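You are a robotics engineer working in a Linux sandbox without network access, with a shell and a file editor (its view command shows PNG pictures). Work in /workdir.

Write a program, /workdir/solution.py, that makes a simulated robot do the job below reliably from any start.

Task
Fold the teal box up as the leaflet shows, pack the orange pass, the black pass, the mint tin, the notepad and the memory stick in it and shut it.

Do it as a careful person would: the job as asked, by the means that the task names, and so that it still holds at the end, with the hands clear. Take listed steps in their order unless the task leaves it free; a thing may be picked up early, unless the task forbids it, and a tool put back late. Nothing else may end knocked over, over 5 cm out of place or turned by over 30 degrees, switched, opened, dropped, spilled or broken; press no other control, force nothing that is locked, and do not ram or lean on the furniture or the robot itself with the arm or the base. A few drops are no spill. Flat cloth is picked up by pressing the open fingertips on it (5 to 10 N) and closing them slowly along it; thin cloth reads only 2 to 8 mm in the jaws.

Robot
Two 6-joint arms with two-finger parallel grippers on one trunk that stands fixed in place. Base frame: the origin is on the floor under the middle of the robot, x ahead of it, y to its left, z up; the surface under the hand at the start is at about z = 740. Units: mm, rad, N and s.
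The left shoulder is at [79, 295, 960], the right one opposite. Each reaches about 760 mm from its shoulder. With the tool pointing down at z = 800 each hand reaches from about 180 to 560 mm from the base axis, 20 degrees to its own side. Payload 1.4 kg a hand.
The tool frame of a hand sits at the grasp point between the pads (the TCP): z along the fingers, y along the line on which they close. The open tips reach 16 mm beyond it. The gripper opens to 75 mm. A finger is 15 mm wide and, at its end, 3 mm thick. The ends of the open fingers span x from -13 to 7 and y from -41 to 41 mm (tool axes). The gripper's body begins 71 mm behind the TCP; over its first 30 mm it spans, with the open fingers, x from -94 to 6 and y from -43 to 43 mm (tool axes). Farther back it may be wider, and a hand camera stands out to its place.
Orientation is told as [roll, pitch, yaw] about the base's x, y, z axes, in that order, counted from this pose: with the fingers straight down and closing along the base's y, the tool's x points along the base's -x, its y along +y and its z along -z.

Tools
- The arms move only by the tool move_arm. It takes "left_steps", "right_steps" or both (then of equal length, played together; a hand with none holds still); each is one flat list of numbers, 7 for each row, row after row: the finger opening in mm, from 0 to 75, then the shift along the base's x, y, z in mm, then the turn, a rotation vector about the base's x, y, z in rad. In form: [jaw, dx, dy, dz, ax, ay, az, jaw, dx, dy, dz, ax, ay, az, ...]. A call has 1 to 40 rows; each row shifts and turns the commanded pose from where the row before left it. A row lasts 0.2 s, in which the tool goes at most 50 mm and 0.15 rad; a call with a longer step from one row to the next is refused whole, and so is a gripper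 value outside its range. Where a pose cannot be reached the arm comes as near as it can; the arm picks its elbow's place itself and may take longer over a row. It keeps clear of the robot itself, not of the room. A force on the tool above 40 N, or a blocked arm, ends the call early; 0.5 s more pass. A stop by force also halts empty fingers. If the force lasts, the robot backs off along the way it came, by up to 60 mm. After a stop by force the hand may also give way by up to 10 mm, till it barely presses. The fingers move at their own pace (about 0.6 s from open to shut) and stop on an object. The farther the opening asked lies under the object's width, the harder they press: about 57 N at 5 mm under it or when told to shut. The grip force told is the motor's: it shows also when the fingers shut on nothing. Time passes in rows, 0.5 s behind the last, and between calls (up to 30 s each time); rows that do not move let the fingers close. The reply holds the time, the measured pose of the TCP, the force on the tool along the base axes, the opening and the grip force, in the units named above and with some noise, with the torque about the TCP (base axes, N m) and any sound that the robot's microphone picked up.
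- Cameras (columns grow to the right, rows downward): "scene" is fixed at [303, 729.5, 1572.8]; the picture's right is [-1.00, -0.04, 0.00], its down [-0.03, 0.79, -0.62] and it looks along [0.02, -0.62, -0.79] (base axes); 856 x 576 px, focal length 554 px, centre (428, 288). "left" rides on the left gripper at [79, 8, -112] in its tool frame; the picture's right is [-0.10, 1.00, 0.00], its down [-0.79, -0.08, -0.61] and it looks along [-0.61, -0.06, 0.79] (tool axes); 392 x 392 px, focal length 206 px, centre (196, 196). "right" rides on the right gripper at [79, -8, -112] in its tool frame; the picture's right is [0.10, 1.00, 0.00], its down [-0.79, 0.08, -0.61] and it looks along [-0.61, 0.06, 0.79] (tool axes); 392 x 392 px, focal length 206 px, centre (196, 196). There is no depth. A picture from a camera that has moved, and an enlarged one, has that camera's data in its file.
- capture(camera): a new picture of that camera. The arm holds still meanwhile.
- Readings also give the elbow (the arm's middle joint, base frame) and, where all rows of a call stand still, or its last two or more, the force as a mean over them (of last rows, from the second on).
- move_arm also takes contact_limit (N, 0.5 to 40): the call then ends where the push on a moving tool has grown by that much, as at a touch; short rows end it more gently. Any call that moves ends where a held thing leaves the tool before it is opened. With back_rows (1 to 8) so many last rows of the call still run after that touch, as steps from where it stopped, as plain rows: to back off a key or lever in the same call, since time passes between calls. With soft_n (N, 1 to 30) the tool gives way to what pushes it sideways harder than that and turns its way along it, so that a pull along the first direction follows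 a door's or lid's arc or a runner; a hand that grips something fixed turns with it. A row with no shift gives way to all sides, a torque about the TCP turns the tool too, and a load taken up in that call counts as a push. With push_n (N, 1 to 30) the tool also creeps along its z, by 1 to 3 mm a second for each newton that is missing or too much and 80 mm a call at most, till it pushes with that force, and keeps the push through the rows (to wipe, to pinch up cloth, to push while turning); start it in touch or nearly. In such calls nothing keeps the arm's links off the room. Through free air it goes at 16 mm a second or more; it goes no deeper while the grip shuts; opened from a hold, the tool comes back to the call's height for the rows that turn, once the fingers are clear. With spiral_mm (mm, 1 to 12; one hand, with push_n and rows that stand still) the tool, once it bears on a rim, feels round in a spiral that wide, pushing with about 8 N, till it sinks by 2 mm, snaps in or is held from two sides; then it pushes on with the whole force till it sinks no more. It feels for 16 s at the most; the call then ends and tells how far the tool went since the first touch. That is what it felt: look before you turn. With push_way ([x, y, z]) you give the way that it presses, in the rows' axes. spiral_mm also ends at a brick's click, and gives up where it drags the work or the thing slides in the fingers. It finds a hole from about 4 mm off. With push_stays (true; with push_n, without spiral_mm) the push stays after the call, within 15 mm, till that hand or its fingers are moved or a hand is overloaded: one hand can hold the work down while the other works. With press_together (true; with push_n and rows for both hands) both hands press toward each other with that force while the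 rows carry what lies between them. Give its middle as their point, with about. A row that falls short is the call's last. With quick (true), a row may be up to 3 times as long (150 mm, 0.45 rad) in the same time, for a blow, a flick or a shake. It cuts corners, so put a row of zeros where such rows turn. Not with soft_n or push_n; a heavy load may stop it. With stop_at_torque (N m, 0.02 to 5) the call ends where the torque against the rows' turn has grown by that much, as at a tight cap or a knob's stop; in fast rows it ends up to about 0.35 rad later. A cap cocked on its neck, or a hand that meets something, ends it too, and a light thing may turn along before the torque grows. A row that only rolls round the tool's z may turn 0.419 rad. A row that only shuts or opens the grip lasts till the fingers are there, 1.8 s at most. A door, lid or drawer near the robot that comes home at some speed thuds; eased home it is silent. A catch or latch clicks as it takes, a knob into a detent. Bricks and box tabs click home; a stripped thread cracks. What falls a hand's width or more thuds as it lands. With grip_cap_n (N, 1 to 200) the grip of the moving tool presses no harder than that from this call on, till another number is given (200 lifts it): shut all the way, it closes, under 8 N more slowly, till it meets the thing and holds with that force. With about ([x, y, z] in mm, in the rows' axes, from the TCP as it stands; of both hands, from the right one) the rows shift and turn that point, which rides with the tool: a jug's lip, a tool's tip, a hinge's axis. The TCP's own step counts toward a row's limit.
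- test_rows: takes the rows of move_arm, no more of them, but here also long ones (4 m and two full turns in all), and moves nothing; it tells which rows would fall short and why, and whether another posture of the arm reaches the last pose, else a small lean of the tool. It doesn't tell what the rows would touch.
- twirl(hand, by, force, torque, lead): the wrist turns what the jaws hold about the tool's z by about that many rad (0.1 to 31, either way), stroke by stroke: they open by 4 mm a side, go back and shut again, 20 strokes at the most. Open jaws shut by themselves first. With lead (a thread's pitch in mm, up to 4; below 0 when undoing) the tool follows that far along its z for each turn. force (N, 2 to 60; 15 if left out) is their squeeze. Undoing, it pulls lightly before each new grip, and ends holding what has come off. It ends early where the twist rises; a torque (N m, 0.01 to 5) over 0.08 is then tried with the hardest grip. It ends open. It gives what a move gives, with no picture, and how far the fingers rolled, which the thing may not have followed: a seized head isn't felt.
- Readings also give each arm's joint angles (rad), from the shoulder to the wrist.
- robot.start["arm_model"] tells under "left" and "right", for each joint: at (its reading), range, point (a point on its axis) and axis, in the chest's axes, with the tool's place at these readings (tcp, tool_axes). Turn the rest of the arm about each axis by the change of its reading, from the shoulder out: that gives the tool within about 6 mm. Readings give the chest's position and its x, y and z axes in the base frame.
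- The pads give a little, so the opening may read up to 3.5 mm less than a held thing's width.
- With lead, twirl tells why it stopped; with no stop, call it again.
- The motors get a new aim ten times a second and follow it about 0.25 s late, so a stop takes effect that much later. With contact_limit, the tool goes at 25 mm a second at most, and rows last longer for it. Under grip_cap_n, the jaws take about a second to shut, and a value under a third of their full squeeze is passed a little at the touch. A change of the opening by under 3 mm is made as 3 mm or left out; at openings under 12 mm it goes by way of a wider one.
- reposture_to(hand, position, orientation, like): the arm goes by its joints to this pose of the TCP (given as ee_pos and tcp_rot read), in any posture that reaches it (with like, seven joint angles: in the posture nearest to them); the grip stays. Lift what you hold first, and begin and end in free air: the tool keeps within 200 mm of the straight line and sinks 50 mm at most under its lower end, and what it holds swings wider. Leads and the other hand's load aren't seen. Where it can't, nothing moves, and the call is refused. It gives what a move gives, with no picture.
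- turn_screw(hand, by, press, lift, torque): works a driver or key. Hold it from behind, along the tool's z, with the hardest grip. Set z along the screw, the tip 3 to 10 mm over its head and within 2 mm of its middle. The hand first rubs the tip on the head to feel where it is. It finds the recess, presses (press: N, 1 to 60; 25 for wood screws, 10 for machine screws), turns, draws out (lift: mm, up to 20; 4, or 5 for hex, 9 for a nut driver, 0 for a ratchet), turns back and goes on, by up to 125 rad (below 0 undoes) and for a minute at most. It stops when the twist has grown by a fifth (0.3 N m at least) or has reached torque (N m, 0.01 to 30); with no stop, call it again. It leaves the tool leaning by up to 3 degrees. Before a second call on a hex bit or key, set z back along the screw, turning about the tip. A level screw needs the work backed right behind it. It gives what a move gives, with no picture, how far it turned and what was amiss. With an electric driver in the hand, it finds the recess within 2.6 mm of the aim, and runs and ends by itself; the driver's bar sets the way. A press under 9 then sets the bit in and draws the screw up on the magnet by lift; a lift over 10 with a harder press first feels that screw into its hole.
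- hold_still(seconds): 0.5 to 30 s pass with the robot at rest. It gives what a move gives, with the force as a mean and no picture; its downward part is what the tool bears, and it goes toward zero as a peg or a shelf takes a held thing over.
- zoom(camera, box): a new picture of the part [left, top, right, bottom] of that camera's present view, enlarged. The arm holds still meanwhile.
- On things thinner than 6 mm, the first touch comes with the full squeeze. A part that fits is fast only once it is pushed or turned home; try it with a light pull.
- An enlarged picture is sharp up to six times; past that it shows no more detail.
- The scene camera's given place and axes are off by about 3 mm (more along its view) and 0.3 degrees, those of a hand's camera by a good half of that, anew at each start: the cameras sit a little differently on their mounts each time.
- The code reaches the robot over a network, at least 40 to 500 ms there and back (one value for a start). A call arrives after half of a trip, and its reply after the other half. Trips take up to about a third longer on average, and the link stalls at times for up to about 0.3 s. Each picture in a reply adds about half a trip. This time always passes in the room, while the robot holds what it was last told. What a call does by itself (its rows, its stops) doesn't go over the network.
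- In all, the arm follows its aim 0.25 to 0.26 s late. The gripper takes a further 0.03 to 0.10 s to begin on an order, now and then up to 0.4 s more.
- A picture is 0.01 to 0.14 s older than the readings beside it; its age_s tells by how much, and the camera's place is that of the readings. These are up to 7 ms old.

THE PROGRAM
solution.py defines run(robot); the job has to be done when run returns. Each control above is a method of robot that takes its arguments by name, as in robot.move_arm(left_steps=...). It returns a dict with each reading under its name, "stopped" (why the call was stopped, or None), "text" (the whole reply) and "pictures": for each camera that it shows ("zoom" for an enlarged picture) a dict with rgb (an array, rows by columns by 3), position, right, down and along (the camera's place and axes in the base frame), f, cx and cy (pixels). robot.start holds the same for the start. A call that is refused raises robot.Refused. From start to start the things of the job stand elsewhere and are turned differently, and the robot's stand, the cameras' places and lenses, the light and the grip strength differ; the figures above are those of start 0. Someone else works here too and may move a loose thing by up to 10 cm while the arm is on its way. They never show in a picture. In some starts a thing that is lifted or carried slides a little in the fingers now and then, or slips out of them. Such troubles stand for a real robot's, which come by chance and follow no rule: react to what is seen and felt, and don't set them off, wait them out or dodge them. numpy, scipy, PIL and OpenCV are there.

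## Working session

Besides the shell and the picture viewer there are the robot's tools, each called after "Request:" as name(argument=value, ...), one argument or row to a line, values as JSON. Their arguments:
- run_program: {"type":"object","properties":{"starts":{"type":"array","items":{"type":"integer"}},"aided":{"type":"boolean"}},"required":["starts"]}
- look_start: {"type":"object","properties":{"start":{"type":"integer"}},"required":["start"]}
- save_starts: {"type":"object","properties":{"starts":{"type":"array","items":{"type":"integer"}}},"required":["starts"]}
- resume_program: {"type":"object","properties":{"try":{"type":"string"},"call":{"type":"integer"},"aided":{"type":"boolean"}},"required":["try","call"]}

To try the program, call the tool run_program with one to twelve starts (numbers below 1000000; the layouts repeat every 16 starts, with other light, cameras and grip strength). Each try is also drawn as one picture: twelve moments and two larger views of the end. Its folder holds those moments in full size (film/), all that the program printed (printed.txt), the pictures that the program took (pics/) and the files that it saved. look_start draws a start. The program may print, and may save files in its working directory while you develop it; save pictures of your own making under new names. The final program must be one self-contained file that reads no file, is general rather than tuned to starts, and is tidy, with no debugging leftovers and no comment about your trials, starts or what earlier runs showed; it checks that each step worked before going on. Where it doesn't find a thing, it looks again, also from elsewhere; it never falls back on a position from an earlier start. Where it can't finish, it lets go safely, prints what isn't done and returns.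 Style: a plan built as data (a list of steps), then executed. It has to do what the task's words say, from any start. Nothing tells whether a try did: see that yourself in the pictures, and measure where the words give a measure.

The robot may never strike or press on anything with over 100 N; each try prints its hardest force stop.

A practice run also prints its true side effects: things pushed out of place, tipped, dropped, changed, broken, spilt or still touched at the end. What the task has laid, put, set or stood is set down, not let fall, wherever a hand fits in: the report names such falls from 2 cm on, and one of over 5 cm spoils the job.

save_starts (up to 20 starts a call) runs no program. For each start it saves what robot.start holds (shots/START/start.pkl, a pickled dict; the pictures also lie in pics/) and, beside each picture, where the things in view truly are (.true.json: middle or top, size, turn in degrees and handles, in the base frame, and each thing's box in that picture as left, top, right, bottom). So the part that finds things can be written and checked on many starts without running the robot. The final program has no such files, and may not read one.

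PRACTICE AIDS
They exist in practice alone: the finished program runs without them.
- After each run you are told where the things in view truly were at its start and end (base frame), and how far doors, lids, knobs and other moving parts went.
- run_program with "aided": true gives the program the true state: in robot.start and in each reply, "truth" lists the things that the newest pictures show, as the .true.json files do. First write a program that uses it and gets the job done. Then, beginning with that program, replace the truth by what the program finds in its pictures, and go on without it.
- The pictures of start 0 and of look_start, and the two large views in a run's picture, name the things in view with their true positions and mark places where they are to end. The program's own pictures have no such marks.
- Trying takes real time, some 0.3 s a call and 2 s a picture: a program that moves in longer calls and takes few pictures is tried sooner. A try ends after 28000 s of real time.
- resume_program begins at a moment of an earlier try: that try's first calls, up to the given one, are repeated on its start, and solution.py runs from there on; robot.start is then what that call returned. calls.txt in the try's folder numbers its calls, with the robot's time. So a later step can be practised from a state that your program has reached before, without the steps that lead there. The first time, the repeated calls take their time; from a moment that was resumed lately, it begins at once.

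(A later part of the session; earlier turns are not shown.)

Request:
run_program(
  starts=[284,285,286,287,288,289,290,291,292,293,294,298],
)

```text
start 284: the program ran to its end; ended at 1501 s after 721 calls; force stops 1, the hardest at 40 N; side effects: none; picture: runs/123_start284/film.png
truly, at the start (base frame, mm): teal box middle [425.0, -112.0, 741.0], turned -9.0 degrees; orange pass middle [271.0, -417.0, 748.0], turned 86.0 degrees; teal box inside top [425.0, -110.0, 743.0], turned -9.0 degrees; black pass middle [406.0, -477.0, 748.0], turned 1.0 degrees; mint tin middle [298.0, 270.0, 749.0], turned -152.0 degrees; notepad middle [304.0, 451.0, 749.0], turned 174.0 degrees; memory stick middle [446.0, 350.0, 749.0], turned 137.0 degrees; teal box left lid wing middle [339.0, 139.0, 741.0], turned to 0.0 degrees (shut 90.0, open 0.0); teal box left back ear middle [311.0, 24.0, 741.0], turned to 0.0 degrees (shut 90.0, open 0.0); teal box lid middle [460.0, 117.0, 741.0], turned to 0.0 degrees (shut 90.0, open 0.0); teal box left side middle [293.0, -92.0, 741.0], turned to 0.0 degrees (shut 90.0, open 0.0); teal box left front ear middle [275.0, -208.0, 741.0], turned to -0.0 degrees (shut 90.0, open 0.0); teal box back wall middle [443.0, 5.0, 741.0], turned to -0.0 degrees (shut 90.0, open 0.0); teal box lid flap middle [476.0, 224.0, 741.0], turned to 0.0 degrees (shut 90.0, open 0.0); teal box front wall middle [407.0, -229.0, 741.0], turned to -0.0 degrees (shut 90.0, open 0.0); teal box wall top middle [402.0, -258.0, 741.0], turned to -0.0 degrees (shut 90.0, open 0.0)
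truly, at the end (base frame, mm): teal box wall top middle [360.0, -200.0, 794.0], turned to 90.9 degrees (shut 90.0, open 0.0); teal box front wall middle [360.0, -204.0, 768.0], turned to 89.5 degrees (shut 90.0, open 0.0); teal box inner wall middle [360.0, -197.0, 768.0], turned to 88.4 degrees (shut 90.0, open 0.0); teal box lid flap middle [360.0, -192.0, 766.0], turned to 85.4 degrees (shut 90.0, open 0.0); green lanyard head middle [300.0, -789.0, 795.0], turned -90.0 degrees; teal box left side middle [254.0, -111.0, 768.0], turned to 90.5 degrees (shut 90.0, open 0.0); teal box left lid wing middle [258.0, -107.0, 770.0], turned to 90.3 degrees (shut 90.0, open 0.0); teal box lid middle [360.0, -105.0, 791.0], turned to 94.3 degrees (shut 90.0, open 0.0); pass sleeve middle [200.0, -861.0, 784.0], turned -90.0 degrees
truly, parts that move: teal box left lid wing turns from 90 (shut) to 0 (open) degrees: 0 at the start, 0 to 162.6 on the way, 90.3 at the end; teal box left back ear turns from 90 (shut) to 0 (open) degrees: 0 at the start, -77.2 to 157.5 on the way, 90.6 at the end; teal box lid turns from 90 (shut) to 0 (open) degrees: 0 at the start, -1.8 to 94.4 on the way, 94.3 at the end; teal box left side turns from 90 (shut) to 0 (open) degrees: 0 at the start, 0 to 160.5 on the way, 90.5 at the end; teal box left front ear turns from 90 (shut) to 0 (open) degrees: -0 at the start, -77.3 to 140.7 on the way, 89.6 at the end; teal box back wall turns from 90 (shut) to 0 (open) degrees: -0 at the start, -0.1 to 87.8 on the way, 87.8 at the end; teal box lid flap turns from 90 (shut) to 0 (open) degrees: 0 at the start, 0 to 136.1 on the way, 85.4 at the end; teal box front wall turns from 90 (shut) to 0 (open) degrees: -0 at the start, -0.1 to 90.6 on the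 way, 89.5 at the end

start 285: the program ran to its end; ended at 1558 s after 753 calls; force stops 0; side effects: none; picture: runs/123_start285/film.png
truly, at the start (base frame, mm): teal box middle [382.0, -137.0, 741.0], turned 31.0 degrees; orange pass middle [371.0, -456.0, 748.0], turned -34.0 degrees; teal box inside top [381.0, -136.0, 743.0], turned 31.0 degrees; black pass middle [572.0, -341.0, 748.0], turned 129.0 degrees; mint tin middle [492.0, 338.0, 749.0], turned -11.0 degrees; notepad middle [458.0, 226.0, 749.0], turned -91.0 degrees; memory stick middle [537.0, 448.0, 749.0], turned -5.0 degrees; teal box left side middle [268.0, -205.0, 741.0], turned to 0.0 degrees (shut 90.0, open 0.0); teal box back wall middle [322.0, -35.0, 741.0], turned to -0.0 degrees (shut 90.0, open 0.0); teal box left back ear middle [208.0, -104.0, 741.0], turned to 0.0 degrees (shut 90.0, open 0.0); teal box front wall middle [443.0, -239.0, 741.0], turned to -0.0 degrees (shut 90.0, open 0.0); teal box left front ear middle [328.0, -306.0, 741.0], turned to -0.0 degrees (shut 90.0, open 0.0); teal box lid middle [264.0, 62.0, 741.0], turned to -0.0 degrees (shut 90.0, open 0.0); teal box left lid wing middle [157.0, 2.0, 741.0], turned to 0.0 degrees (shut 90.0, open 0.0); teal box right side middle [497.0, -69.0, 741.0], turned to 0.0 degrees (shut 90.0, open 0.0); teal box wall top middle [458.0, -264.0, 741.0], turned to -0.0 degrees (shut 90.0, open 0.0)
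truly, at the end (base frame, mm): teal box middle [374.0, -78.0, 741.0], turned -15.0 degrees; teal box inside top [375.0, -77.0, 743.0], turned -15.0 degrees; green lanyard head middle [300.0, -789.0, 795.0], turned -90.0 degrees; teal box wall top middle [352.0, -164.0, 795.0], turned to 90.3 degrees (shut 90.0, open 0.0); teal box front wall middle [351.0, -167.0, 768.0], turned to 89.5 degrees (shut 90.0, open 0.0); teal box inner wall middle [353.0, -160.0, 768.0], turned to 89.0 degrees (shut 90.0, open 0.0); teal box left front ear middle [277.0, -145.0, 768.0], turned to 89.6 degrees (shut 90.0, open 0.0); teal box lid flap middle [354.0, -156.0, 766.0], turned to 85.4 degrees (shut 90.0, open 0.0)
truly, parts that move: teal box left side turns from 90 (shut) to 0 (open) degrees: 0 at the start, 0 to 159.5 on the way, 90.2 at the end; teal box back wall turns from 90 (shut) to 0 (open) degrees: -0 at the start, -0.1 to 87.8 on the way, 87.8 at the end; teal box left back ear turns from 90 (shut) to 0 (open) degrees: 0 at the start, -74 to 152.5 on the way, 90.2 at the end; teal box front wall turns from 90 (shut) to 0 (open) degrees: -0 at the start, -0.1 to 90.6 on the way, 89.5 at the end; teal box left front ear turns from 90 (shut) to 0 (open) degrees: -0 at the start, -72.5 to 140.9 on the way, 89.6 at the end; teal box lid turns from 90 (shut) to 0 (open) degrees: -0 at the start, -1.7 to 94.4 on the way, 94.4 at the end; teal box left lid wing turns from 90 (shut) to 0 (open) degrees: 0 at the start, 0 to 154.9 on the way, 90.2 at the end; teal box right side turns from 90 (shut) to 0 (open) degrees: 0 at the start, 0 to 160.1 on the way, 90.1 at the end

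start 286: the program ran to its end; ended at 1704 s after 753 calls; force stops 0; side effects: none; picture: runs/123_start286/film.png
truly, at the start (base frame, mm): teal box middle [454.0, 42.0, 741.0], turned -10.0 degrees; orange pass middle [347.0, -234.0, 748.0], turned 11.0 degrees; teal box inside top [454.0, 44.0, 743.0], turned -10.0 degrees; black pass middle [705.0, -250.0, 748.0], turned 34.0 degrees; mint tin middle [535.0, 450.0, 749.0], turned -5.0 degrees; notepad middle [545.0, 578.0, 749.0], turned 167.0 degrees; memory stick middle [340.0, 483.0, 749.0], turned -162.0 degrees; teal box left back ear middle [343.0, 181.0, 741.0], turned to 0.0 degrees (shut 90.0, open 0.0); teal box left front ear middle [303.0, -51.0, 741.0], turned to -0.0 degrees (shut 90.0, open 0.0); teal box left lid wing middle [374.0, 295.0, 741.0], turned to 0.0 degrees (shut 90.0, open 0.0); teal box left side middle [323.0, 65.0, 741.0], turned to 0.0 degrees (shut 90.0, open 0.0); teal box front wall middle [434.0, -74.0, 741.0], turned to -0.0 degrees (shut 90.0, open 0.0); teal box back wall middle [474.0, 159.0, 741.0], turned to -0.0 degrees (shut 90.0, open 0.0); teal box lid middle [494.0, 270.0, 741.0], turned to 0.0 degrees (shut 90.0, open 0.0); teal box wall top middle [428.0, -104.0, 741.0], turned to -0.0 degrees (shut 90.0, open 0.0); teal box inner wall middle [423.0, -133.0, 741.0], turned to -0.0 degrees (shut 90.0, open 0.0)
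truly, at the end (base frame, mm): teal box middle [416.0, 63.0, 741.0], turned -14.0 degrees; teal box inside top [416.0, 65.0, 743.0], turned -14.0 degrees; green lanyard head middle [350.0, -689.0, 795.0], turned -90.0 degrees; pass sleeve middle [250.0, -761.0, 784.0], turned -90.0 degrees; teal box left back ear middle [362.0, 167.0, 768.0], turned to 89.5 degrees (shut 90.0, open 0.0); long lanyard rest middle [341.0, -765.0, 765.0], turned -90.0 degrees; teal box back wall middle [437.0, 153.0, 768.0], turned to 87.8 degrees (shut 90.0, open 0.0); teal box left lid wing middle [318.0, 91.0, 770.0], turned to 90.5 degrees (shut 90.0, open 0.0); teal box left side middle [312.0, 88.0, 768.0], turned to 90.5 degrees (shut 90.0, open 0.0)
truly, parts that move: teal box left back ear turns from 90 (shut) to 0 (open) degrees: 0 at the start, -78.8 to 152.7 on the way, 89.5 at the end; teal box left front ear turns from 90 (shut) to 0 (open) degrees: -0 at the start, -78.9 to 142.9 on the way, 89.6 at the end; teal box left lid wing turns from 90 (shut) to 0 (open) degrees: 0 at the start, 0 to 161.7 on the way, 90.5 at the end; teal box left side turns from 90 (shut) to 0 (open) degrees: 0 at the start, 0 to 161.1 on the way, 90.5 at the end; teal box front wall turns from 90 (shut) to 0 (open) degrees: -0 at the start, -0.1 to 90.5 on the way, 89.5 at the end; teal box back wall turns from 90 (shut) to 0 (open) degrees: -0 at the start, -0.1 to 87.8 on the way, 87.8 at the end; teal box lid turns from 90 (shut) to 0 (open) degrees: 0 at the start, -1.5 to 94.4 on the way, 94.4 at the end; teal box wall top turns from 90 (shut) to 0 (open) degrees: -0 at the start, -0 to 107.4 on the way, 90.2 at the end

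start 287: the program ran to its end; ended at 1532 s after 734 calls; force stops 0; side effects: none; picture: runs/123_start287/film.png
truly, at the start (base frame, mm): teal box middle [404.0, -71.0, 741.0], turned -7.0 degrees; orange pass middle [318.0, -452.0, 748.0], turned -157.0 degrees; teal box inside top [404.0, -69.0, 743.0], turned -7.0 degrees; black pass middle [483.0, -365.0, 748.0], turned -114.0 degrees; mint tin middle [320.0, 340.0, 749.0], turned 106.0 degrees; notepad middle [356.0, 465.0, 749.0], turned 93.0 degrees; memory stick middle [400.0, 377.0, 749.0], turned -58.0 degrees; teal box left lid wing middle [312.0, 178.0, 741.0], turned to 0.0 degrees (shut 90.0, open 0.0); teal box left back ear middle [287.0, 63.0, 741.0], turned to 0.0 degrees (shut 90.0, open 0.0); teal box lid middle [433.0, 159.0, 741.0], turned to 0.0 degrees (shut 90.0, open 0.0); teal box back wall middle [419.0, 47.0, 741.0], turned to -0.0 degrees (shut 90.0, open 0.0); teal box left side middle [271.0, -53.0, 741.0], turned to 0.0 degrees (shut 90.0, open 0.0); teal box lid flap middle [448.0, 266.0, 741.0], turned to 0.0 degrees (shut 90.0, open 0.0); teal box inner wall middle [381.0, -247.0, 741.0], turned to -0.0 degrees (shut 90.0, open 0.0); teal box right lid wing middle [556.0, 146.0, 741.0], turned to 0.0 degrees (shut 90.0, open 0.0); teal box wall top middle [384.0, -218.0, 741.0], turned to -0.0 degrees (shut 90.0, open 0.0)
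truly, at the end (base frame, mm): teal box middle [378.0, -38.0, 741.0], turned 1.0 degrees; green lanyard head middle [300.0, -789.0, 795.0], turned -90.0 degrees; teal box wall top middle [379.0, -127.0, 794.0], turned to 91.9 degrees (shut 90.0, open 0.0); teal box front wall middle [379.0, -130.0, 768.0], turned to 89.5 degrees (shut 90.0, open 0.0); teal box inner wall middle [379.0, -123.0, 768.0], turned to 87.3 degrees (shut 90.0, open 0.0); teal box lid flap middle [379.0, -119.0, 766.0], turned to 85.6 degrees (shut 90.0, open 0.0)
truly, parts that move: teal box left lid wing turns from 90 (shut) to 0 (open) degrees: 0 at the start, 0 to 158.1 on the way, 91.3 at the end; teal box left back ear turns from 90 (shut) to 0 (open) degrees: 0 at the start, -73.6 to 160.1 on the way, 91.5 at the end; teal box lid turns from 90 (shut) to 0 (open) degrees: 0 at the start, -1.7 to 94.2 on the way, 94.2 at the end; teal box back wall turns from 90 (shut) to 0 (open) degrees: -0 at the start, -0.1 to 90.7 on the way, 87.9 at the end; teal box left side turns from 90 (shut) to 0 (open) degrees: 0 at the start, 0 to 159.4 on the way, 90 at the end; teal box lid flap turns from 90 (shut) to 0 (open) degrees: 0 at the start, 0 to 134.8 on the way, 85.6 at the end; teal box inner wall turns from 90 (shut) to 0 (open) degrees: -0 at the start, -2.7 to 110.1 on the way, 87.3 at the end; teal box right lid wing turns from 90 (shut) to 0 (open) degrees: 0 at the start, 0 to 157.6 on the way, 93.9 at the end

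start 288: the program ran to its end; ended at 1603 s after 763 calls; force stops 0; side effects: none; picture: runs/123_start288/film.png
truly, at the start (base frame, mm): teal box middle [365.0, -128.0, 741.0], turned -2.0 degrees; orange pass middle [271.0, -389.0, 748.0], turned -129.0 degrees; teal box inside top [365.0, -126.0, 743.0], turned -2.0 degrees; black pass middle [449.0, -418.0, 748.0], turned 164.0 degrees; mint tin middle [298.0, 353.0, 749.0], turned -4.0 degrees; notepad middle [403.0, 476.0, 749.0], turned -64.0 degrees; memory stick middle [384.0, 349.0, 749.0], turned 103.0 degrees; teal box left lid wing middle [252.0, 112.0, 741.0], turned to 0.0 degrees (shut 90.0, open 0.0); teal box lid middle [374.0, 104.0, 741.0], turned to 0.0 degrees (shut 90.0, open 0.0); teal box lid flap middle [379.0, 212.0, 741.0], turned to 0.0 degrees (shut 90.0, open 0.0); teal box left side middle [232.0, -122.0, 741.0], turned to 0.0 degrees (shut 90.0, open 0.0); teal box back wall middle [370.0, -9.0, 741.0], turned to -0.0 degrees (shut 90.0, open 0.0); teal box left back ear middle [237.0, -5.0, 741.0], turned to 0.0 degrees (shut 90.0, open 0.0); teal box left front ear middle [227.0, -239.0, 741.0], turned to -0.0 degrees (shut 90.0, open 0.0); teal box front wall middle [360.0, -246.0, 741.0], turned to -0.0 degrees (shut 90.0, open 0.0); teal box right lid wing middle [497.0, 102.0, 741.0], turned to 0.0 degrees (shut 90.0, open 0.0)
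truly, at the end (base frame, mm): teal box middle [383.0, -46.0, 741.0], turned -1.0 degrees; green lanyard head middle [300.0, -789.0, 795.0], turned -90.0 degrees; teal box wall top middle [381.0, -135.0, 794.0], turned to 93.9 degrees (shut 90.0, open 0.0); teal box front wall middle [381.0, -138.0, 768.0], turned to 89.5 degrees (shut 90.0, open 0.0); teal box inner wall middle [381.0, -131.0, 768.0], turned to 85.3 degrees (shut 90.0, open 0.0); teal box lid flap middle [381.0, -126.0, 767.0], turned to 85.9 degrees (shut 90.0, open 0.0)
truly, parts that move: teal box left lid wing turns from 90 (shut) to 0 (open) degrees: 0 at the start, 0 to 156.7 on the way, 90.5 at the end; teal box lid turns from 90 (shut) to 0 (open) degrees: 0 at the start, -1.8 to 94.2 on the way, 93.9 at the end; teal box lid flap turns from 90 (shut) to 0 (open) degrees: 0 at the start, 0 to 128.3 on the way, 85.9 at the end; teal box left side turns from 90 (shut) to 0 (open) degrees: 0 at the start, 0 to 160.1 on the way, 90.5 at the end; teal box back wall turns from 90 (shut) to 0 (open) degrees: -0 at the start, -0.1 to 88.1 on the way, 87.9 at the end; teal box left back ear turns from 90 (shut) to 0 (open) degrees: 0 at the start, -75.7 to 152.6 on the way, 90.4 at the end; teal box left front ear turns from 90 (shut) to 0 (open) degrees: -0 at the start, -75 to 141.8 on the way, 89.6 at the end; teal box front wall turns from 90 (shut) to 0 (open) degrees: -0 at the start, -0.1 to 90.6 on the way, 89.5 at the end

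start 289: the program ran to its end; ended at 1465 s after 769 calls; force stops 0; side effects: none; picture: runs/123_start289/film.png
truly, at the start (base frame, mm): teal box middle [402.0, -4.0, 741.0], turned -7.0 degrees; orange pass middle [357.0, -342.0, 748.0], turned 148.0 degrees; teal box inside top [402.0, -2.0, 743.0], turned -7.0 degrees; black pass middle [553.0, -266.0, 748.0], turned 24.0 degrees; mint tin middle [296.0, 429.0, 749.0], turned -62.0 degrees; notepad middle [418.0, 425.0, 749.0], turned 90.0 degrees; memory stick middle [639.0, 374.0, 749.0], turned -112.0 degrees; teal box left front ear middle [255.0, -103.0, 741.0], turned to -0.0 degrees (shut 90.0, open 0.0); teal box front wall middle [387.0, -121.0, 741.0], turned to -0.0 degrees (shut 90.0, open 0.0); teal box wall top middle [383.0, -151.0, 741.0], turned to -0.0 degrees (shut 90.0, open 0.0); teal box inner wall middle [379.0, -180.0, 741.0], turned to -0.0 degrees (shut 90.0, open 0.0); teal box left side middle [270.0, 13.0, 741.0], turned to 0.0 degrees (shut 90.0, open 0.0); teal box left back ear middle [285.0, 130.0, 741.0], turned to 0.0 degrees (shut 90.0, open 0.0); teal box left lid wing middle [310.0, 245.0, 741.0], turned to 0.0 degrees (shut 90.0, open 0.0); teal box back wall middle [417.0, 113.0, 741.0], turned to -0.0 degrees (shut 90.0, open 0.0); teal box lid middle [432.0, 225.0, 741.0], turned to 0.0 degrees (shut 90.0, open 0.0)
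truly, at the end (base frame, mm): teal box middle [353.0, -64.0, 741.0], turned -5.0 degrees; green lanyard head middle [300.0, -689.0, 795.0], turned -90.0 degrees; pass sleeve middle [200.0, -761.0, 784.0], turned -90.0 degrees; long lanyard rest middle [291.0, -765.0, 765.0], turned -90.0 degrees; teal box wall top middle [345.0, -152.0, 795.0], turned to 90.1 degrees (shut 90.0, open 0.0); teal box front wall middle [344.0, -155.0, 768.0], turned to 89.5 degrees (shut 90.0, open 0.0); teal box inner wall middle [345.0, -148.0, 768.0], turned to 89.1 degrees (shut 90.0, open 0.0); teal box lid flap middle [345.0, -144.0, 766.0], turned to 85.9 degrees (shut 90.0, open 0.0); pass sleeve middle [200.0, -833.0, 784.0], turned -90.0 degrees
truly, parts that move: teal box left front ear turns from 90 (shut) to 0 (open) degrees: -0 at the start, -77.1 to 140.3 on the way, 89.6 at the end; teal box front wall turns from 90 (shut) to 0 (open) degrees: -0 at the start, -0.1 to 90.6 on the way, 89.5 at the end; teal box wall top turns from 90 (shut) to 0 (open) degrees: -0 at the start, -0 to 105.5 on the way, 90.1 at the end; teal box inner wall turns from 90 (shut) to 0 (open) degrees: -0 at the start, -4.1 to 110.5 on the way, 89.1 at the end; teal box left side turns from 90 (shut) to 0 (open) degrees: 0 at the start, 0 to 160.5 on the way, 90.6 at the end; teal box left back ear turns from 90 (shut) to 0 (open) degrees: 0 at the start, -77.1 to 157.3 on the way, 93.5 at the end; teal box left lid wing turns from 90 (shut) to 0 (open) degrees: 0 at the start, 0 to 153.4 on the way, 89.9 at the end; teal box back wall turns from 90 (shut) to 0 (open) degrees: -0 at the start, -0.1 to 88.8 on the way, 88.2 at the end

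start 290: the program ran to its end; ended at 1626 s after 694 calls; force stops 0; side effects: none; picture: runs/123_start290/film.png
truly, at the start (base frame, mm): teal box middle [419.0, -103.0, 741.0], turned -3.0 degrees; orange pass middle [321.0, -409.0, 748.0], turned 29.0 degrees; teal box inside top [419.0, -102.0, 743.0], turned -3.0 degrees; black pass middle [567.0, -400.0, 748.0], turned 39.0 degrees; mint tin middle [531.0, 318.0, 749.0], turned 171.0 degrees; notepad middle [352.0, 313.0, 749.0], turned 52.0 degrees; memory stick middle [613.0, 414.0, 749.0], turned 155.0 degrees; teal box left lid wing middle [308.0, 137.0, 741.0], turned to 0.0 degrees (shut 90.0, open 0.0); teal box left back ear middle [292.0, 21.0, 741.0], turned to 0.0 degrees (shut 90.0, open 0.0); teal box lid middle [431.0, 128.0, 741.0], turned to 0.0 degrees (shut 90.0, open 0.0); teal box back wall middle [425.0, 15.0, 741.0], turned to -0.0 degrees (shut 90.0, open 0.0); teal box lid flap middle [436.0, 236.0, 741.0], turned to 0.0 degrees (shut 90.0, open 0.0); teal box left side middle [286.0, -97.0, 741.0], turned to 0.0 degrees (shut 90.0, open 0.0); teal box left front ear middle [280.0, -214.0, 741.0], turned to -0.0 degrees (shut 90.0, open 0.0); teal box front wall middle [413.0, -222.0, 741.0], turned to -0.0 degrees (shut 90.0, open 0.0); teal box wall top middle [411.0, -251.0, 741.0], turned to -0.0 degrees (shut 90.0, open 0.0)
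truly, at the end (base frame, mm): teal box middle [402.0, -9.0, 741.0], turned 10.0 degrees; green lanyard head middle [350.0, -789.0, 795.0], turned -90.0 degrees; teal box left front ear middle [341.0, -110.0, 768.0], turned to 89.6 degrees (shut 90.0, open 0.0); teal box wall top middle [417.0, -97.0, 795.0], turned to 90.4 degrees (shut 90.0, open 0.0)
truly, parts that move: teal box left lid wing turns from 90 (shut) to 0 (open) degrees: 0 at the start, 0 to 160.1 on the way, 91.5 at the end; teal box left back ear turns from 90 (shut) to 0 (open) degrees: 0 at the start, -76.5 to 156.6 on the way, 90.8 at the end; teal box lid turns from 90 (shut) to 0 (open) degrees: 0 at the start, -1.8 to 94.2 on the way, 94.2 at the end; teal box back wall turns from 90 (shut) to 0 (open) degrees: -0 at the start, -0.1 to 88 on the way, 87.8 at the end; teal box lid flap turns from 90 (shut) to 0 (open) degrees: 0 at the start, 0 to 128.8 on the way, 85.6 at the end; teal box left side turns from 90 (shut) to 0 (open) degrees: 0 at the start, 0 to 160.3 on the way, 90.4 at the end; teal box left front ear turns from 90 (shut) to 0 (open) degrees: -0 at the start, -76.6 to 140.9 on the way, 89.6 at the end; teal box front wall turns from 90 (shut) to 0 (open) degrees: -0 at the start, -0.1 to 90.5 on the way, 89.5 at the end

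start 291: the program ran to its end; ended at 1526 s after 776 calls; force stops 1, the hardest at 40 N; side effects: none; picture: runs/123_start291/film.png
truly, at the start (base frame, mm): teal box middle [374.0, -178.0, 741.0], turned 15.0 degrees; orange pass middle [288.0, -488.0, 748.0], turned 118.0 degrees; teal box inside top [374.0, -176.0, 743.0], turned 15.0 degrees; black pass middle [593.0, -508.0, 748.0], turned 126.0 degrees; mint tin middle [272.0, 257.0, 749.0], turned 60.0 degrees; notepad middle [374.0, 344.0, 749.0], turned 155.0 degrees; memory stick middle [613.0, 230.0, 749.0], turned 9.0 degrees; teal box lid middle [315.0, 46.0, 741.0], turned to 0.0 degrees (shut 90.0, open 0.0); teal box lid flap middle [288.0, 151.0, 741.0], turned to 0.0 degrees (shut 90.0, open 0.0); teal box left side middle [245.0, -211.0, 741.0], turned to 0.0 degrees (shut 90.0, open 0.0); teal box left front ear middle [275.0, -325.0, 741.0], turned to -0.0 degrees (shut 90.0, open 0.0); teal box right lid wing middle [433.0, 81.0, 741.0], turned to 0.0 degrees (shut 90.0, open 0.0); teal box front wall middle [404.0, -292.0, 741.0], turned to -0.0 degrees (shut 90.0, open 0.0); teal box wall top middle [412.0, -321.0, 741.0], turned to -0.0 degrees (shut 90.0, open 0.0); teal box left lid wing middle [196.0, 18.0, 741.0], turned to 0.0 degrees (shut 90.0, open 0.0); teal box inner wall middle [419.0, -349.0, 741.0], turned to -0.0 degrees (shut 90.0, open 0.0)
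truly, at the end (base frame, mm): teal box middle [380.0, -82.0, 741.0], turned -7.0 degrees; teal box wall top middle [370.0, -169.0, 794.0], turned to 90.6 degrees (shut 90.0, open 0.0); teal box front wall middle [370.0, -173.0, 768.0], turned to 89.5 degrees (shut 90.0, open 0.0); teal box inner wall middle [371.0, -166.0, 768.0], turned to 88.6 degrees (shut 90.0, open 0.0); teal box lid flap middle [371.0, -161.0, 766.0], turned to 85.9 degrees (shut 90.0, open 0.0); green lanyard head middle [300.0, -839.0, 795.0], turned -90.0 degrees
truly, parts that move: teal box lid turns from 90 (shut) to 0 (open) degrees: 0 at the start, -1.7 to 94 on the way, 94 at the end; teal box lid flap turns from 90 (shut) to 0 (open) degrees: 0 at the start, 0 to 136.7 on the way, 85.9 at the end; teal box left side turns from 90 (shut) to 0 (open) degrees: 0 at the start, 0 to 160.3 on the way, 90.4 at the end; teal box left front ear turns from 90 (shut) to 0 (open) degrees: -0 at the start, -76.6 to 142 on the way, 89.6 at the end; teal box right lid wing turns from 90 (shut) to 0 (open) degrees: 0 at the start, 0 to 153.8 on the way, 91.5 at the end; teal box front wall turns from 90 (shut) to 0 (open) degrees: -0 at the start, -0.1 to 90.6 on the way, 89.5 at the end; teal box wall top turns from 90 (shut) to 0 (open) degrees: -0 at the start, -0 to 102.6 on the way, 90.6 at the end; teal box left lid wing turns from 90 (shut) to 0 (open) degrees: 0 at the start, 0 to 158 on the way, 90.7 at the end

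start 292: the program ran to its end; ended at 1989 s after 1185 calls; force stops 1, the hardest at 40 N; side effects: none; picture: runs/123_start292/film.png
truly, at the start (base frame, mm): teal box middle [522.0, -85.0, 741.0], turned 32.0 degrees; orange pass middle [418.0, -334.0, 748.0], turned 51.0 degrees; teal box inside top [521.0, -84.0, 743.0], turned 32.0 degrees; black pass middle [631.0, -383.0, 748.0], turned 0.0 degrees; mint tin middle [536.0, 287.0, 749.0], turned -44.0 degrees; notepad middle [651.0, 494.0, 749.0], turned -43.0 degrees; memory stick middle [446.0, 491.0, 749.0], turned 15.0 degrees; green lanyard head middle [450.0, -739.0, 795.0], turned -90.0 degrees; teal box left front ear middle [470.0, -255.0, 741.0], turned to -0.0 degrees (shut 90.0, open 0.0); long lanyard rest middle [441.0, -815.0, 765.0], turned -90.0 degrees; teal box left side middle [408.0, -155.0, 741.0], turned to 0.0 degrees (shut 90.0, open 0.0); teal box lid flap middle [344.0, 204.0, 741.0], turned to 0.0 degrees (shut 90.0, open 0.0); teal box inner wall middle [615.0, -236.0, 741.0], turned to -0.0 degrees (shut 90.0, open 0.0); teal box wall top middle [599.0, -211.0, 741.0], turned to -0.0 degrees (shut 90.0, open 0.0); teal box front wall middle [584.0, -186.0, 741.0], turned to -0.0 degrees (shut 90.0, open 0.0)
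truly, at the end (base frame, mm): teal box middle [688.0, 115.0, 747.0], turned 49.0 degrees; orange pass middle [410.0, -439.0, 748.0], turned 0.0 degrees; teal box inside top [686.0, 116.0, 748.0], turned 49.0 degrees; black pass middle [514.0, -442.0, 748.0], turned -10.0 degrees; mint tin middle [407.0, 549.0, 749.0], turned 27.0 degrees; memory stick middle [446.0, 491.0, 749.0], turned 15.0 degrees; teal box right lid wing middle [581.0, 349.0, 779.0], turned to 76.0 degrees (shut 90.0, open 0.0); teal box lid middle [513.0, 266.0, 759.0], turned to -0.1 degrees (shut 90.0, open 0.0); teal box lid flap middle [446.0, 324.0, 785.0], turned to 81.0 degrees (shut 90.0, open 0.0); teal box right back ear middle [676.0, 227.0, 778.0], turned to 99.6 degrees (shut 90.0, open 0.0); teal box back wall middle [598.0, 193.0, 753.0], turned to -0.0 degrees (shut 90.0, open 0.0); teal box left lid wing middle [447.0, 194.0, 779.0], turned to 101.1 degrees (shut 90.0, open 0.0); teal box left back ear middle [572.0, 113.0, 777.0], turned to 91.2 degrees (shut 90.0, open 0.0); teal box right side middle [758.0, 195.0, 774.0], turned to 90.4 degrees (shut 90.0, open 0.0); teal box left side middle [619.0, 34.0, 773.0], turned to 90.4 degrees (shut 90.0, open 0.0); teal box wall top middle [757.0, 56.0, 795.0], turned to 89.8 degrees (shut 90.0, open 0.0)
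truly, parts that move: teal box left front ear turns from 90 (shut) to 0 (open) degrees: -0 at the start, -72.5 to 141.5 on the way, 89.6 at the end; teal box left side turns from 90 (shut) to 0 (open) degrees: 0 at the start, 0 to 159.8 on the way, 90.4 at the end; teal box lid flap turns from 90 (shut) to 0 (open) degrees: 0 at the start, 0 to 136.8 on the way, 81 at the end; teal box inner wall turns from 90 (shut) to 0 (open) degrees: -0 at the start, -0.1 to 110 on the way, 89.5 at the end; teal box wall top turns from 90 (shut) to 0 (open) degrees: -0 at the start, -0.2 to 99.9 on the way, 89.8 at the end; teal box front wall turns from 90 (shut) to 0 (open) degrees: -0 at the start, -0.1 to 90.5 on the way, 89.5 at the end; teal box right lid wing turns from 90 (shut) to 0 (open) degrees: 0 at the start, 0 to 157.7 on the way, 76 at the end; teal box back wall turns from 90 (shut) to 0 (open) degrees: -0 at the start, -3.5 to 2.3 on the way, -0 at the end
Not done: Fold right lid wing, Fold left lid wing, RaiseBack back wall, StandBack back wall, Pack orange pass, Pack black pass, Pack mint tin, Pack notepad, Pack memory stick, Pack orange pass, Pack black pass, Pack mint tin, Pack notepad, Pack memory stick, Shut lid, PressHome lid, Shut lid; the right lid wing doesn't stay as it should.

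start 293: the program ran to its end; ended at 1447 s after 735 calls; force stops 0; side effects: none; picture: runs/123_start293/film.png
truly, at the start (base frame, mm): teal box middle [357.0, -60.0, 741.0], turned 4.0 degrees; orange pass middle [246.0, -398.0, 748.0], turned 159.0 degrees; teal box inside top [357.0, -59.0, 743.0], turned 4.0 degrees; black pass middle [498.0, -349.0, 748.0], turned 16.0 degrees; mint tin middle [267.0, 475.0, 749.0], turned -72.0 degrees; notepad middle [470.0, 320.0, 749.0], turned 128.0 degrees; memory stick middle [345.0, 509.0, 749.0], turned 81.0 degrees; teal box lid middle [343.0, 170.0, 741.0], turned to 0.0 degrees (shut 90.0, open 0.0); teal box left lid wing middle [220.0, 166.0, 741.0], turned to 0.0 degrees (shut 90.0, open 0.0); teal box back wall middle [350.0, 58.0, 741.0], turned to -0.0 degrees (shut 90.0, open 0.0); teal box left back ear middle [217.0, 48.0, 741.0], turned to 0.0 degrees (shut 90.0, open 0.0); teal box lid flap middle [336.0, 279.0, 741.0], turned to 0.0 degrees (shut 90.0, open 0.0); teal box right lid wing middle [465.0, 182.0, 741.0], turned to 0.0 degrees (shut 90.0, open 0.0); teal box right back ear middle [483.0, 65.0, 741.0], turned to 0.0 degrees (shut 90.0, open 0.0); teal box inner wall middle [369.0, -238.0, 741.0], turned to -0.0 degrees (shut 90.0, open 0.0); teal box left side middle [224.0, -69.0, 741.0], turned to 0.0 degrees (shut 90.0, open 0.0)
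truly, at the end (base frame, mm): green lanyard head middle [250.0, -739.0, 795.0], turned -90.0 degrees; pass sleeve middle [150.0, -811.0, 784.0], turned -90.0 degrees; teal box wall top middle [408.0, -128.0, 795.0], turned to 90.4 degrees (shut 90.0, open 0.0); long lanyard rest middle [241.0, -815.0, 765.0], turned -90.0 degrees; teal box front wall middle [408.0, -131.0, 768.0], turned to 89.5 degrees (shut 90.0, open 0.0); teal box inner wall middle [408.0, -124.0, 768.0], turned to 88.8 degrees (shut 90.0, open 0.0); teal box lid flap middle [408.0, -119.0, 767.0], turned to 85.8 degrees (shut 90.0, open 0.0)
truly, parts that move: teal box lid turns from 90 (shut) to 0 (open) degrees: 0 at the start, -1.7 to 94.3 on the way, 94 at the end; teal box left lid wing turns from 90 (shut) to 0 (open) degrees: 0 at the start, 0 to 159.1 on the way, 90.7 at the end; teal box back wall turns from 90 (shut) to 0 (open) degrees: -0 at the start, -0.1 to 88 on the way, 87.8 at the end; teal box left back ear turns from 90 (shut) to 0 (open) degrees: 0 at the start, -77.2 to 157.9 on the way, 90.4 at the end; teal box lid flap turns from 90 (shut) to 0 (open) degrees: 0 at the start, 0 to 135.6 on the way, 85.8 at the end; teal box right lid wing turns from 90 (shut) to 0 (open) degrees: 0 at the start, 0 to 155.7 on the way, 92.6 at the end; teal box right back ear turns from 90 (shut) to 0 (open) degrees: 0 at the start, -76.4 to 165.7 on the way, 90.6 at the end; teal box inner wall turns from 90 (shut) to 0 (open) degrees: -0 at the start, -3.1 to 110.5 on the way, 88.8 at the end

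start 294: the program ran to its end; ended at 1861 s after 903 calls; force stops 0; side effects: none; picture: runs/123_start294/film.png
truly, at the start (base frame, mm): teal box middle [509.0, 59.0, 741.0], turned 13.0 degrees; orange pass middle [446.0, -266.0, 748.0], turned 48.0 degrees; teal box inside top [508.0, 60.0, 743.0], turned 13.0 degrees; black pass middle [682.0, -235.0, 748.0], turned -95.0 degrees; mint tin middle [541.0, 587.0, 749.0], turned -12.0 degrees; notepad middle [449.0, 536.0, 749.0], turned -7.0 degrees; memory stick middle [704.0, 374.0, 749.0], turned 113.0 degrees; green lanyard head middle [450.0, -689.0, 795.0], turned -90.0 degrees; teal box lid flap middle [431.0, 389.0, 741.0], turned to 0.0 degrees (shut 90.0, open 0.0); long lanyard rest middle [441.0, -765.0, 765.0], turned -90.0 degrees; teal box left lid wing middle [336.0, 259.0, 741.0], turned to 0.0 degrees (shut 90.0, open 0.0); teal box lid middle [456.0, 284.0, 741.0], turned to 0.0 degrees (shut 90.0, open 0.0); teal box left front ear middle [406.0, -86.0, 741.0], turned to -0.0 degrees (shut 90.0, open 0.0); teal box inner wall middle [549.0, -114.0, 741.0], turned to -0.0 degrees (shut 90.0, open 0.0); teal box wall top middle [542.0, -86.0, 741.0], turned to -0.0 degrees (shut 90.0, open 0.0)
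truly, at the end (base frame, mm): green lanyard head middle [450.0, -689.0, 795.0], turned -90.0 degrees; pass sleeve middle [350.0, -761.0, 784.0], turned -90.0 degrees; long lanyard rest middle [441.0, -765.0, 765.0], turned -90.0 degrees
truly, parts that move: teal box lid flap turns from 90 (shut) to 0 (open) degrees: 0 at the start, 0 to 133.8 on the way, 85.4 at the end; teal box left lid wing turns from 90 (shut) to 0 (open) degrees: 0 at the start, 0 to 154.3 on the way, 89.8 at the end; teal box lid turns from 90 (shut) to 0 (open) degrees: 0 at the start, -1.5 to 94.4 on the way, 94.4 at the end; teal box left front ear turns from 90 (shut) to 0 (open) degrees: -0 at the start, -77.9 to 137.3 on the way, 89.6 at the end; teal box inner wall turns from 90 (shut) to 0 (open) degrees: -0 at the start, -3 to 110.2 on the way, 89.1 at the end; teal box wall top turns from 90 (shut) to 0 (open) degrees: -0 at the start, -0 to 103.3 on the way, 90.1 at the end; teal box left back ear turns from 90 (shut) to 0 (open) degrees: 0 at the start, -77.9 to 156 on the way, 89.5 at the end; teal box right lid wing turns from 90 (shut) to 0 (open) degrees: 0 at the start, 0 to 156.2 on the way, 92.8 at the end

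start 298: the program ran to its end; ended at 1612 s after 819 calls; force stops 0; side effects: none; picture: runs/123_start298/film.png
truly, at the start (base frame, mm): teal box middle [425.0, 141.0, 741.0], turned 143.0 degrees; orange pass middle [414.0, -241.0, 748.0], turned -172.0 degrees; teal box inside top [424.0, 139.0, 743.0], turned 143.0 degrees; black pass middle [616.0, -221.0, 748.0], turned -101.0 degrees; mint tin middle [332.0, 510.0, 749.0], turned -69.0 degrees; notepad middle [540.0, 431.0, 749.0], turned -12.0 degrees; memory stick middle [427.0, 521.0, 749.0], turned 106.0 degrees; teal box lid flap middle [219.0, -129.0, 741.0], turned to 0.0 degrees (shut 90.0, open 0.0); teal box left lid wing middle [381.0, -120.0, 741.0], turned to 0.0 degrees (shut 90.0, open 0.0); teal box lid middle [285.0, -43.0, 741.0], turned to -0.0 degrees (shut 90.0, open 0.0); teal box right front ear middle [391.0, 315.0, 741.0], turned to 0.0 degrees (shut 90.0, open 0.0); teal box left back ear middle [460.0, -33.0, 741.0], turned to 0.0 degrees (shut 90.0, open 0.0); long lanyard rest middle [341.0, -765.0, 765.0], turned -90.0 degrees
truly, at the end (base frame, mm): teal box middle [370.0, 76.0, 741.0], turned 177.0 degrees; teal box inside top [370.0, 74.0, 743.0], turned 177.0 degrees; green lanyard head middle [350.0, -689.0, 795.0], turned -90.0 degrees; pass sleeve middle [250.0, -761.0, 784.0], turned -90.0 degrees; teal box wall top middle [375.0, 164.0, 795.0], turned to 90.2 degrees (shut 90.0, open 0.0); long lanyard rest middle [341.0, -765.0, 765.0], turned -90.0 degrees; teal box front wall middle [375.0, 167.0, 768.0], turned to 89.5 degrees (shut 90.0, open 0.0); teal box inner wall middle [375.0, 160.0, 768.0], turned to 89.1 degrees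 (shut 90.0, open 0.0); teal box lid flap middle [375.0, 156.0, 766.0], turned to 85.4 degrees (shut 90.0, open 0.0); teal box right side middle [264.0, 81.0, 768.0], turned to 90.5 degrees (shut 90.0, open 0.0); teal box right lid wing middle [269.0, 77.0, 770.0], turned to 91.0 degrees (shut 90.0, open 0.0)
truly, parts that move: teal box lid flap turns from 90 (shut) to 0 (open) degrees: 0 at the start, 0 to 130.9 on the way, 85.4 at the end; teal box left lid wing turns from 90 (shut) to 0 (open) degrees: 0 at the start, 0 to 157 on the way, 93.4 at the end; teal box lid turns from 90 (shut) to 0 (open) degrees: -0 at the start, -1.7 to 94.4 on the way, 94.4 at the end; teal box right front ear turns from 90 (shut) to 0 (open) degrees: 0 at the start, -74.5 to 138.3 on the way, 89.6 at the end; teal box left back ear turns from 90 (shut) to 0 (open) degrees: 0 at the start, -74.8 to 171.9 on the way, 90.9 at the end; teal box right side turns from 90 (shut) to 0 (open) degrees: 0 at the start, 0 to 159.8 on the way, 90.5 at the end; teal box inner wall turns from 90 (shut) to 0 (open) degrees: -0 at the start, -4.5 to 109.9 on the way, 89.1 at the end; teal box wall top turns from 90 (shut) to 0 (open) degrees: -0 at the start, -0 to 112.2 on the way, 90.2 at the end
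```

```bash
cd /workdir; cmp solution.py solution_122.py && echo same; ls runs/123_start292; ls runs/123_start292/pics/*.png | wc -l; grep -v "move_arm$\|capture$\|zoom$" runs/123_start292/calls.txt | tr '\n' ';' | cut -c1-2500
```

```text
same
calls.txt
film
film.png
pics
printed.txt
solution.py
367
161 259.0 s reposture_to;162 259.8 s reposture_to;165 265.9 s reposture_to;166 266.7 s reposture_to;168 275.8 s hold_still;185 312.6 s hold_still;258 437.8 s hold_still;289 500.4 s hold_still;317 557.9 s hold_still;345 613.5 s hold_still;380 683.8 s hold_still;398 728.4 s hold_still;415 758.9 s hold_still;428 785.3 s hold_still;488 883.5 s reposture_to;489 884.3 s reposture_to;497 913.9 s reposture_to;498 914.6 s reposture_to;529 976.4 s hold_still;544 1006.8 s hold_still;551 1030.7 s hold_still;649 1198.6 s reposture_to;650 1199.3 s reposture_to;694 1297.7 s reposture_to;695 1298.4 s reposture_to;712 1336.0 s reposture_to;713 1336.8 s reposture_to;732 1383.0 s reposture_to;733 1383.8 s reposture_to;741 1410.0 s hold_still;756 1452.7 s hold_still;771 1494.8 s hold_still;786 1536.9 s hold_still;862 1650.3 s reposture_to;863 1651.1 s reposture_to;959 1809.8 s hold_still;974 1826.4 s reposture_to;975 1827.2 s reposture_to;984 1834.8 s reposture_to;985 1835.5 s reposture_to;994 1842.8 s reposture_to;995 1843.5 s reposture_to;1004 1850.9 s reposture_to;1005 1851.6 s reposture_to;1014 1858.9 s reposture_to;1015 1859.7 s reposture_to;1024 1867.2 s reposture_to;1025 1868.0 s reposture_to;1035 1875.5 s reposture_to;1036 1876.2 s reposture_to;1046 1883.8 s reposture_to;1047 1884.5 s reposture_to;1057 1891.9 s reposture_to;1058 1892.7 s reposture_to;1068 1900.2 s reposture_to;1069 1900.9 s reposture_to;1079 1908.3 s reposture_to;1080 1909.0 s reposture_to;1090 1916.4 s reposture_to;1091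 1917.1 s reposture_to;1101 1924.7 s reposture_to;1102 1925.4 s reposture_to;1112 1932.8 s reposture_to;1113 1933.6 s reposture_to;1123 1940.9 s reposture_to;1124 1941.7 s reposture_to;1134 1949.0 s reposture_to;1135 1949.8 s reposture_to;1145 1957.3 s reposture_to;1146 1958.0 s reposture_to;1156 1965.7 s reposture_to;1157 1966.4 s reposture_to;1167 1974.0 s reposture_to;1168 1974.7 s reposture_to;1178 1982.0 s reposture_to;1179 1982.8 s reposture_to;1184 1987.7 s reposture_to;1185 1988.5 s reposture_to;
```

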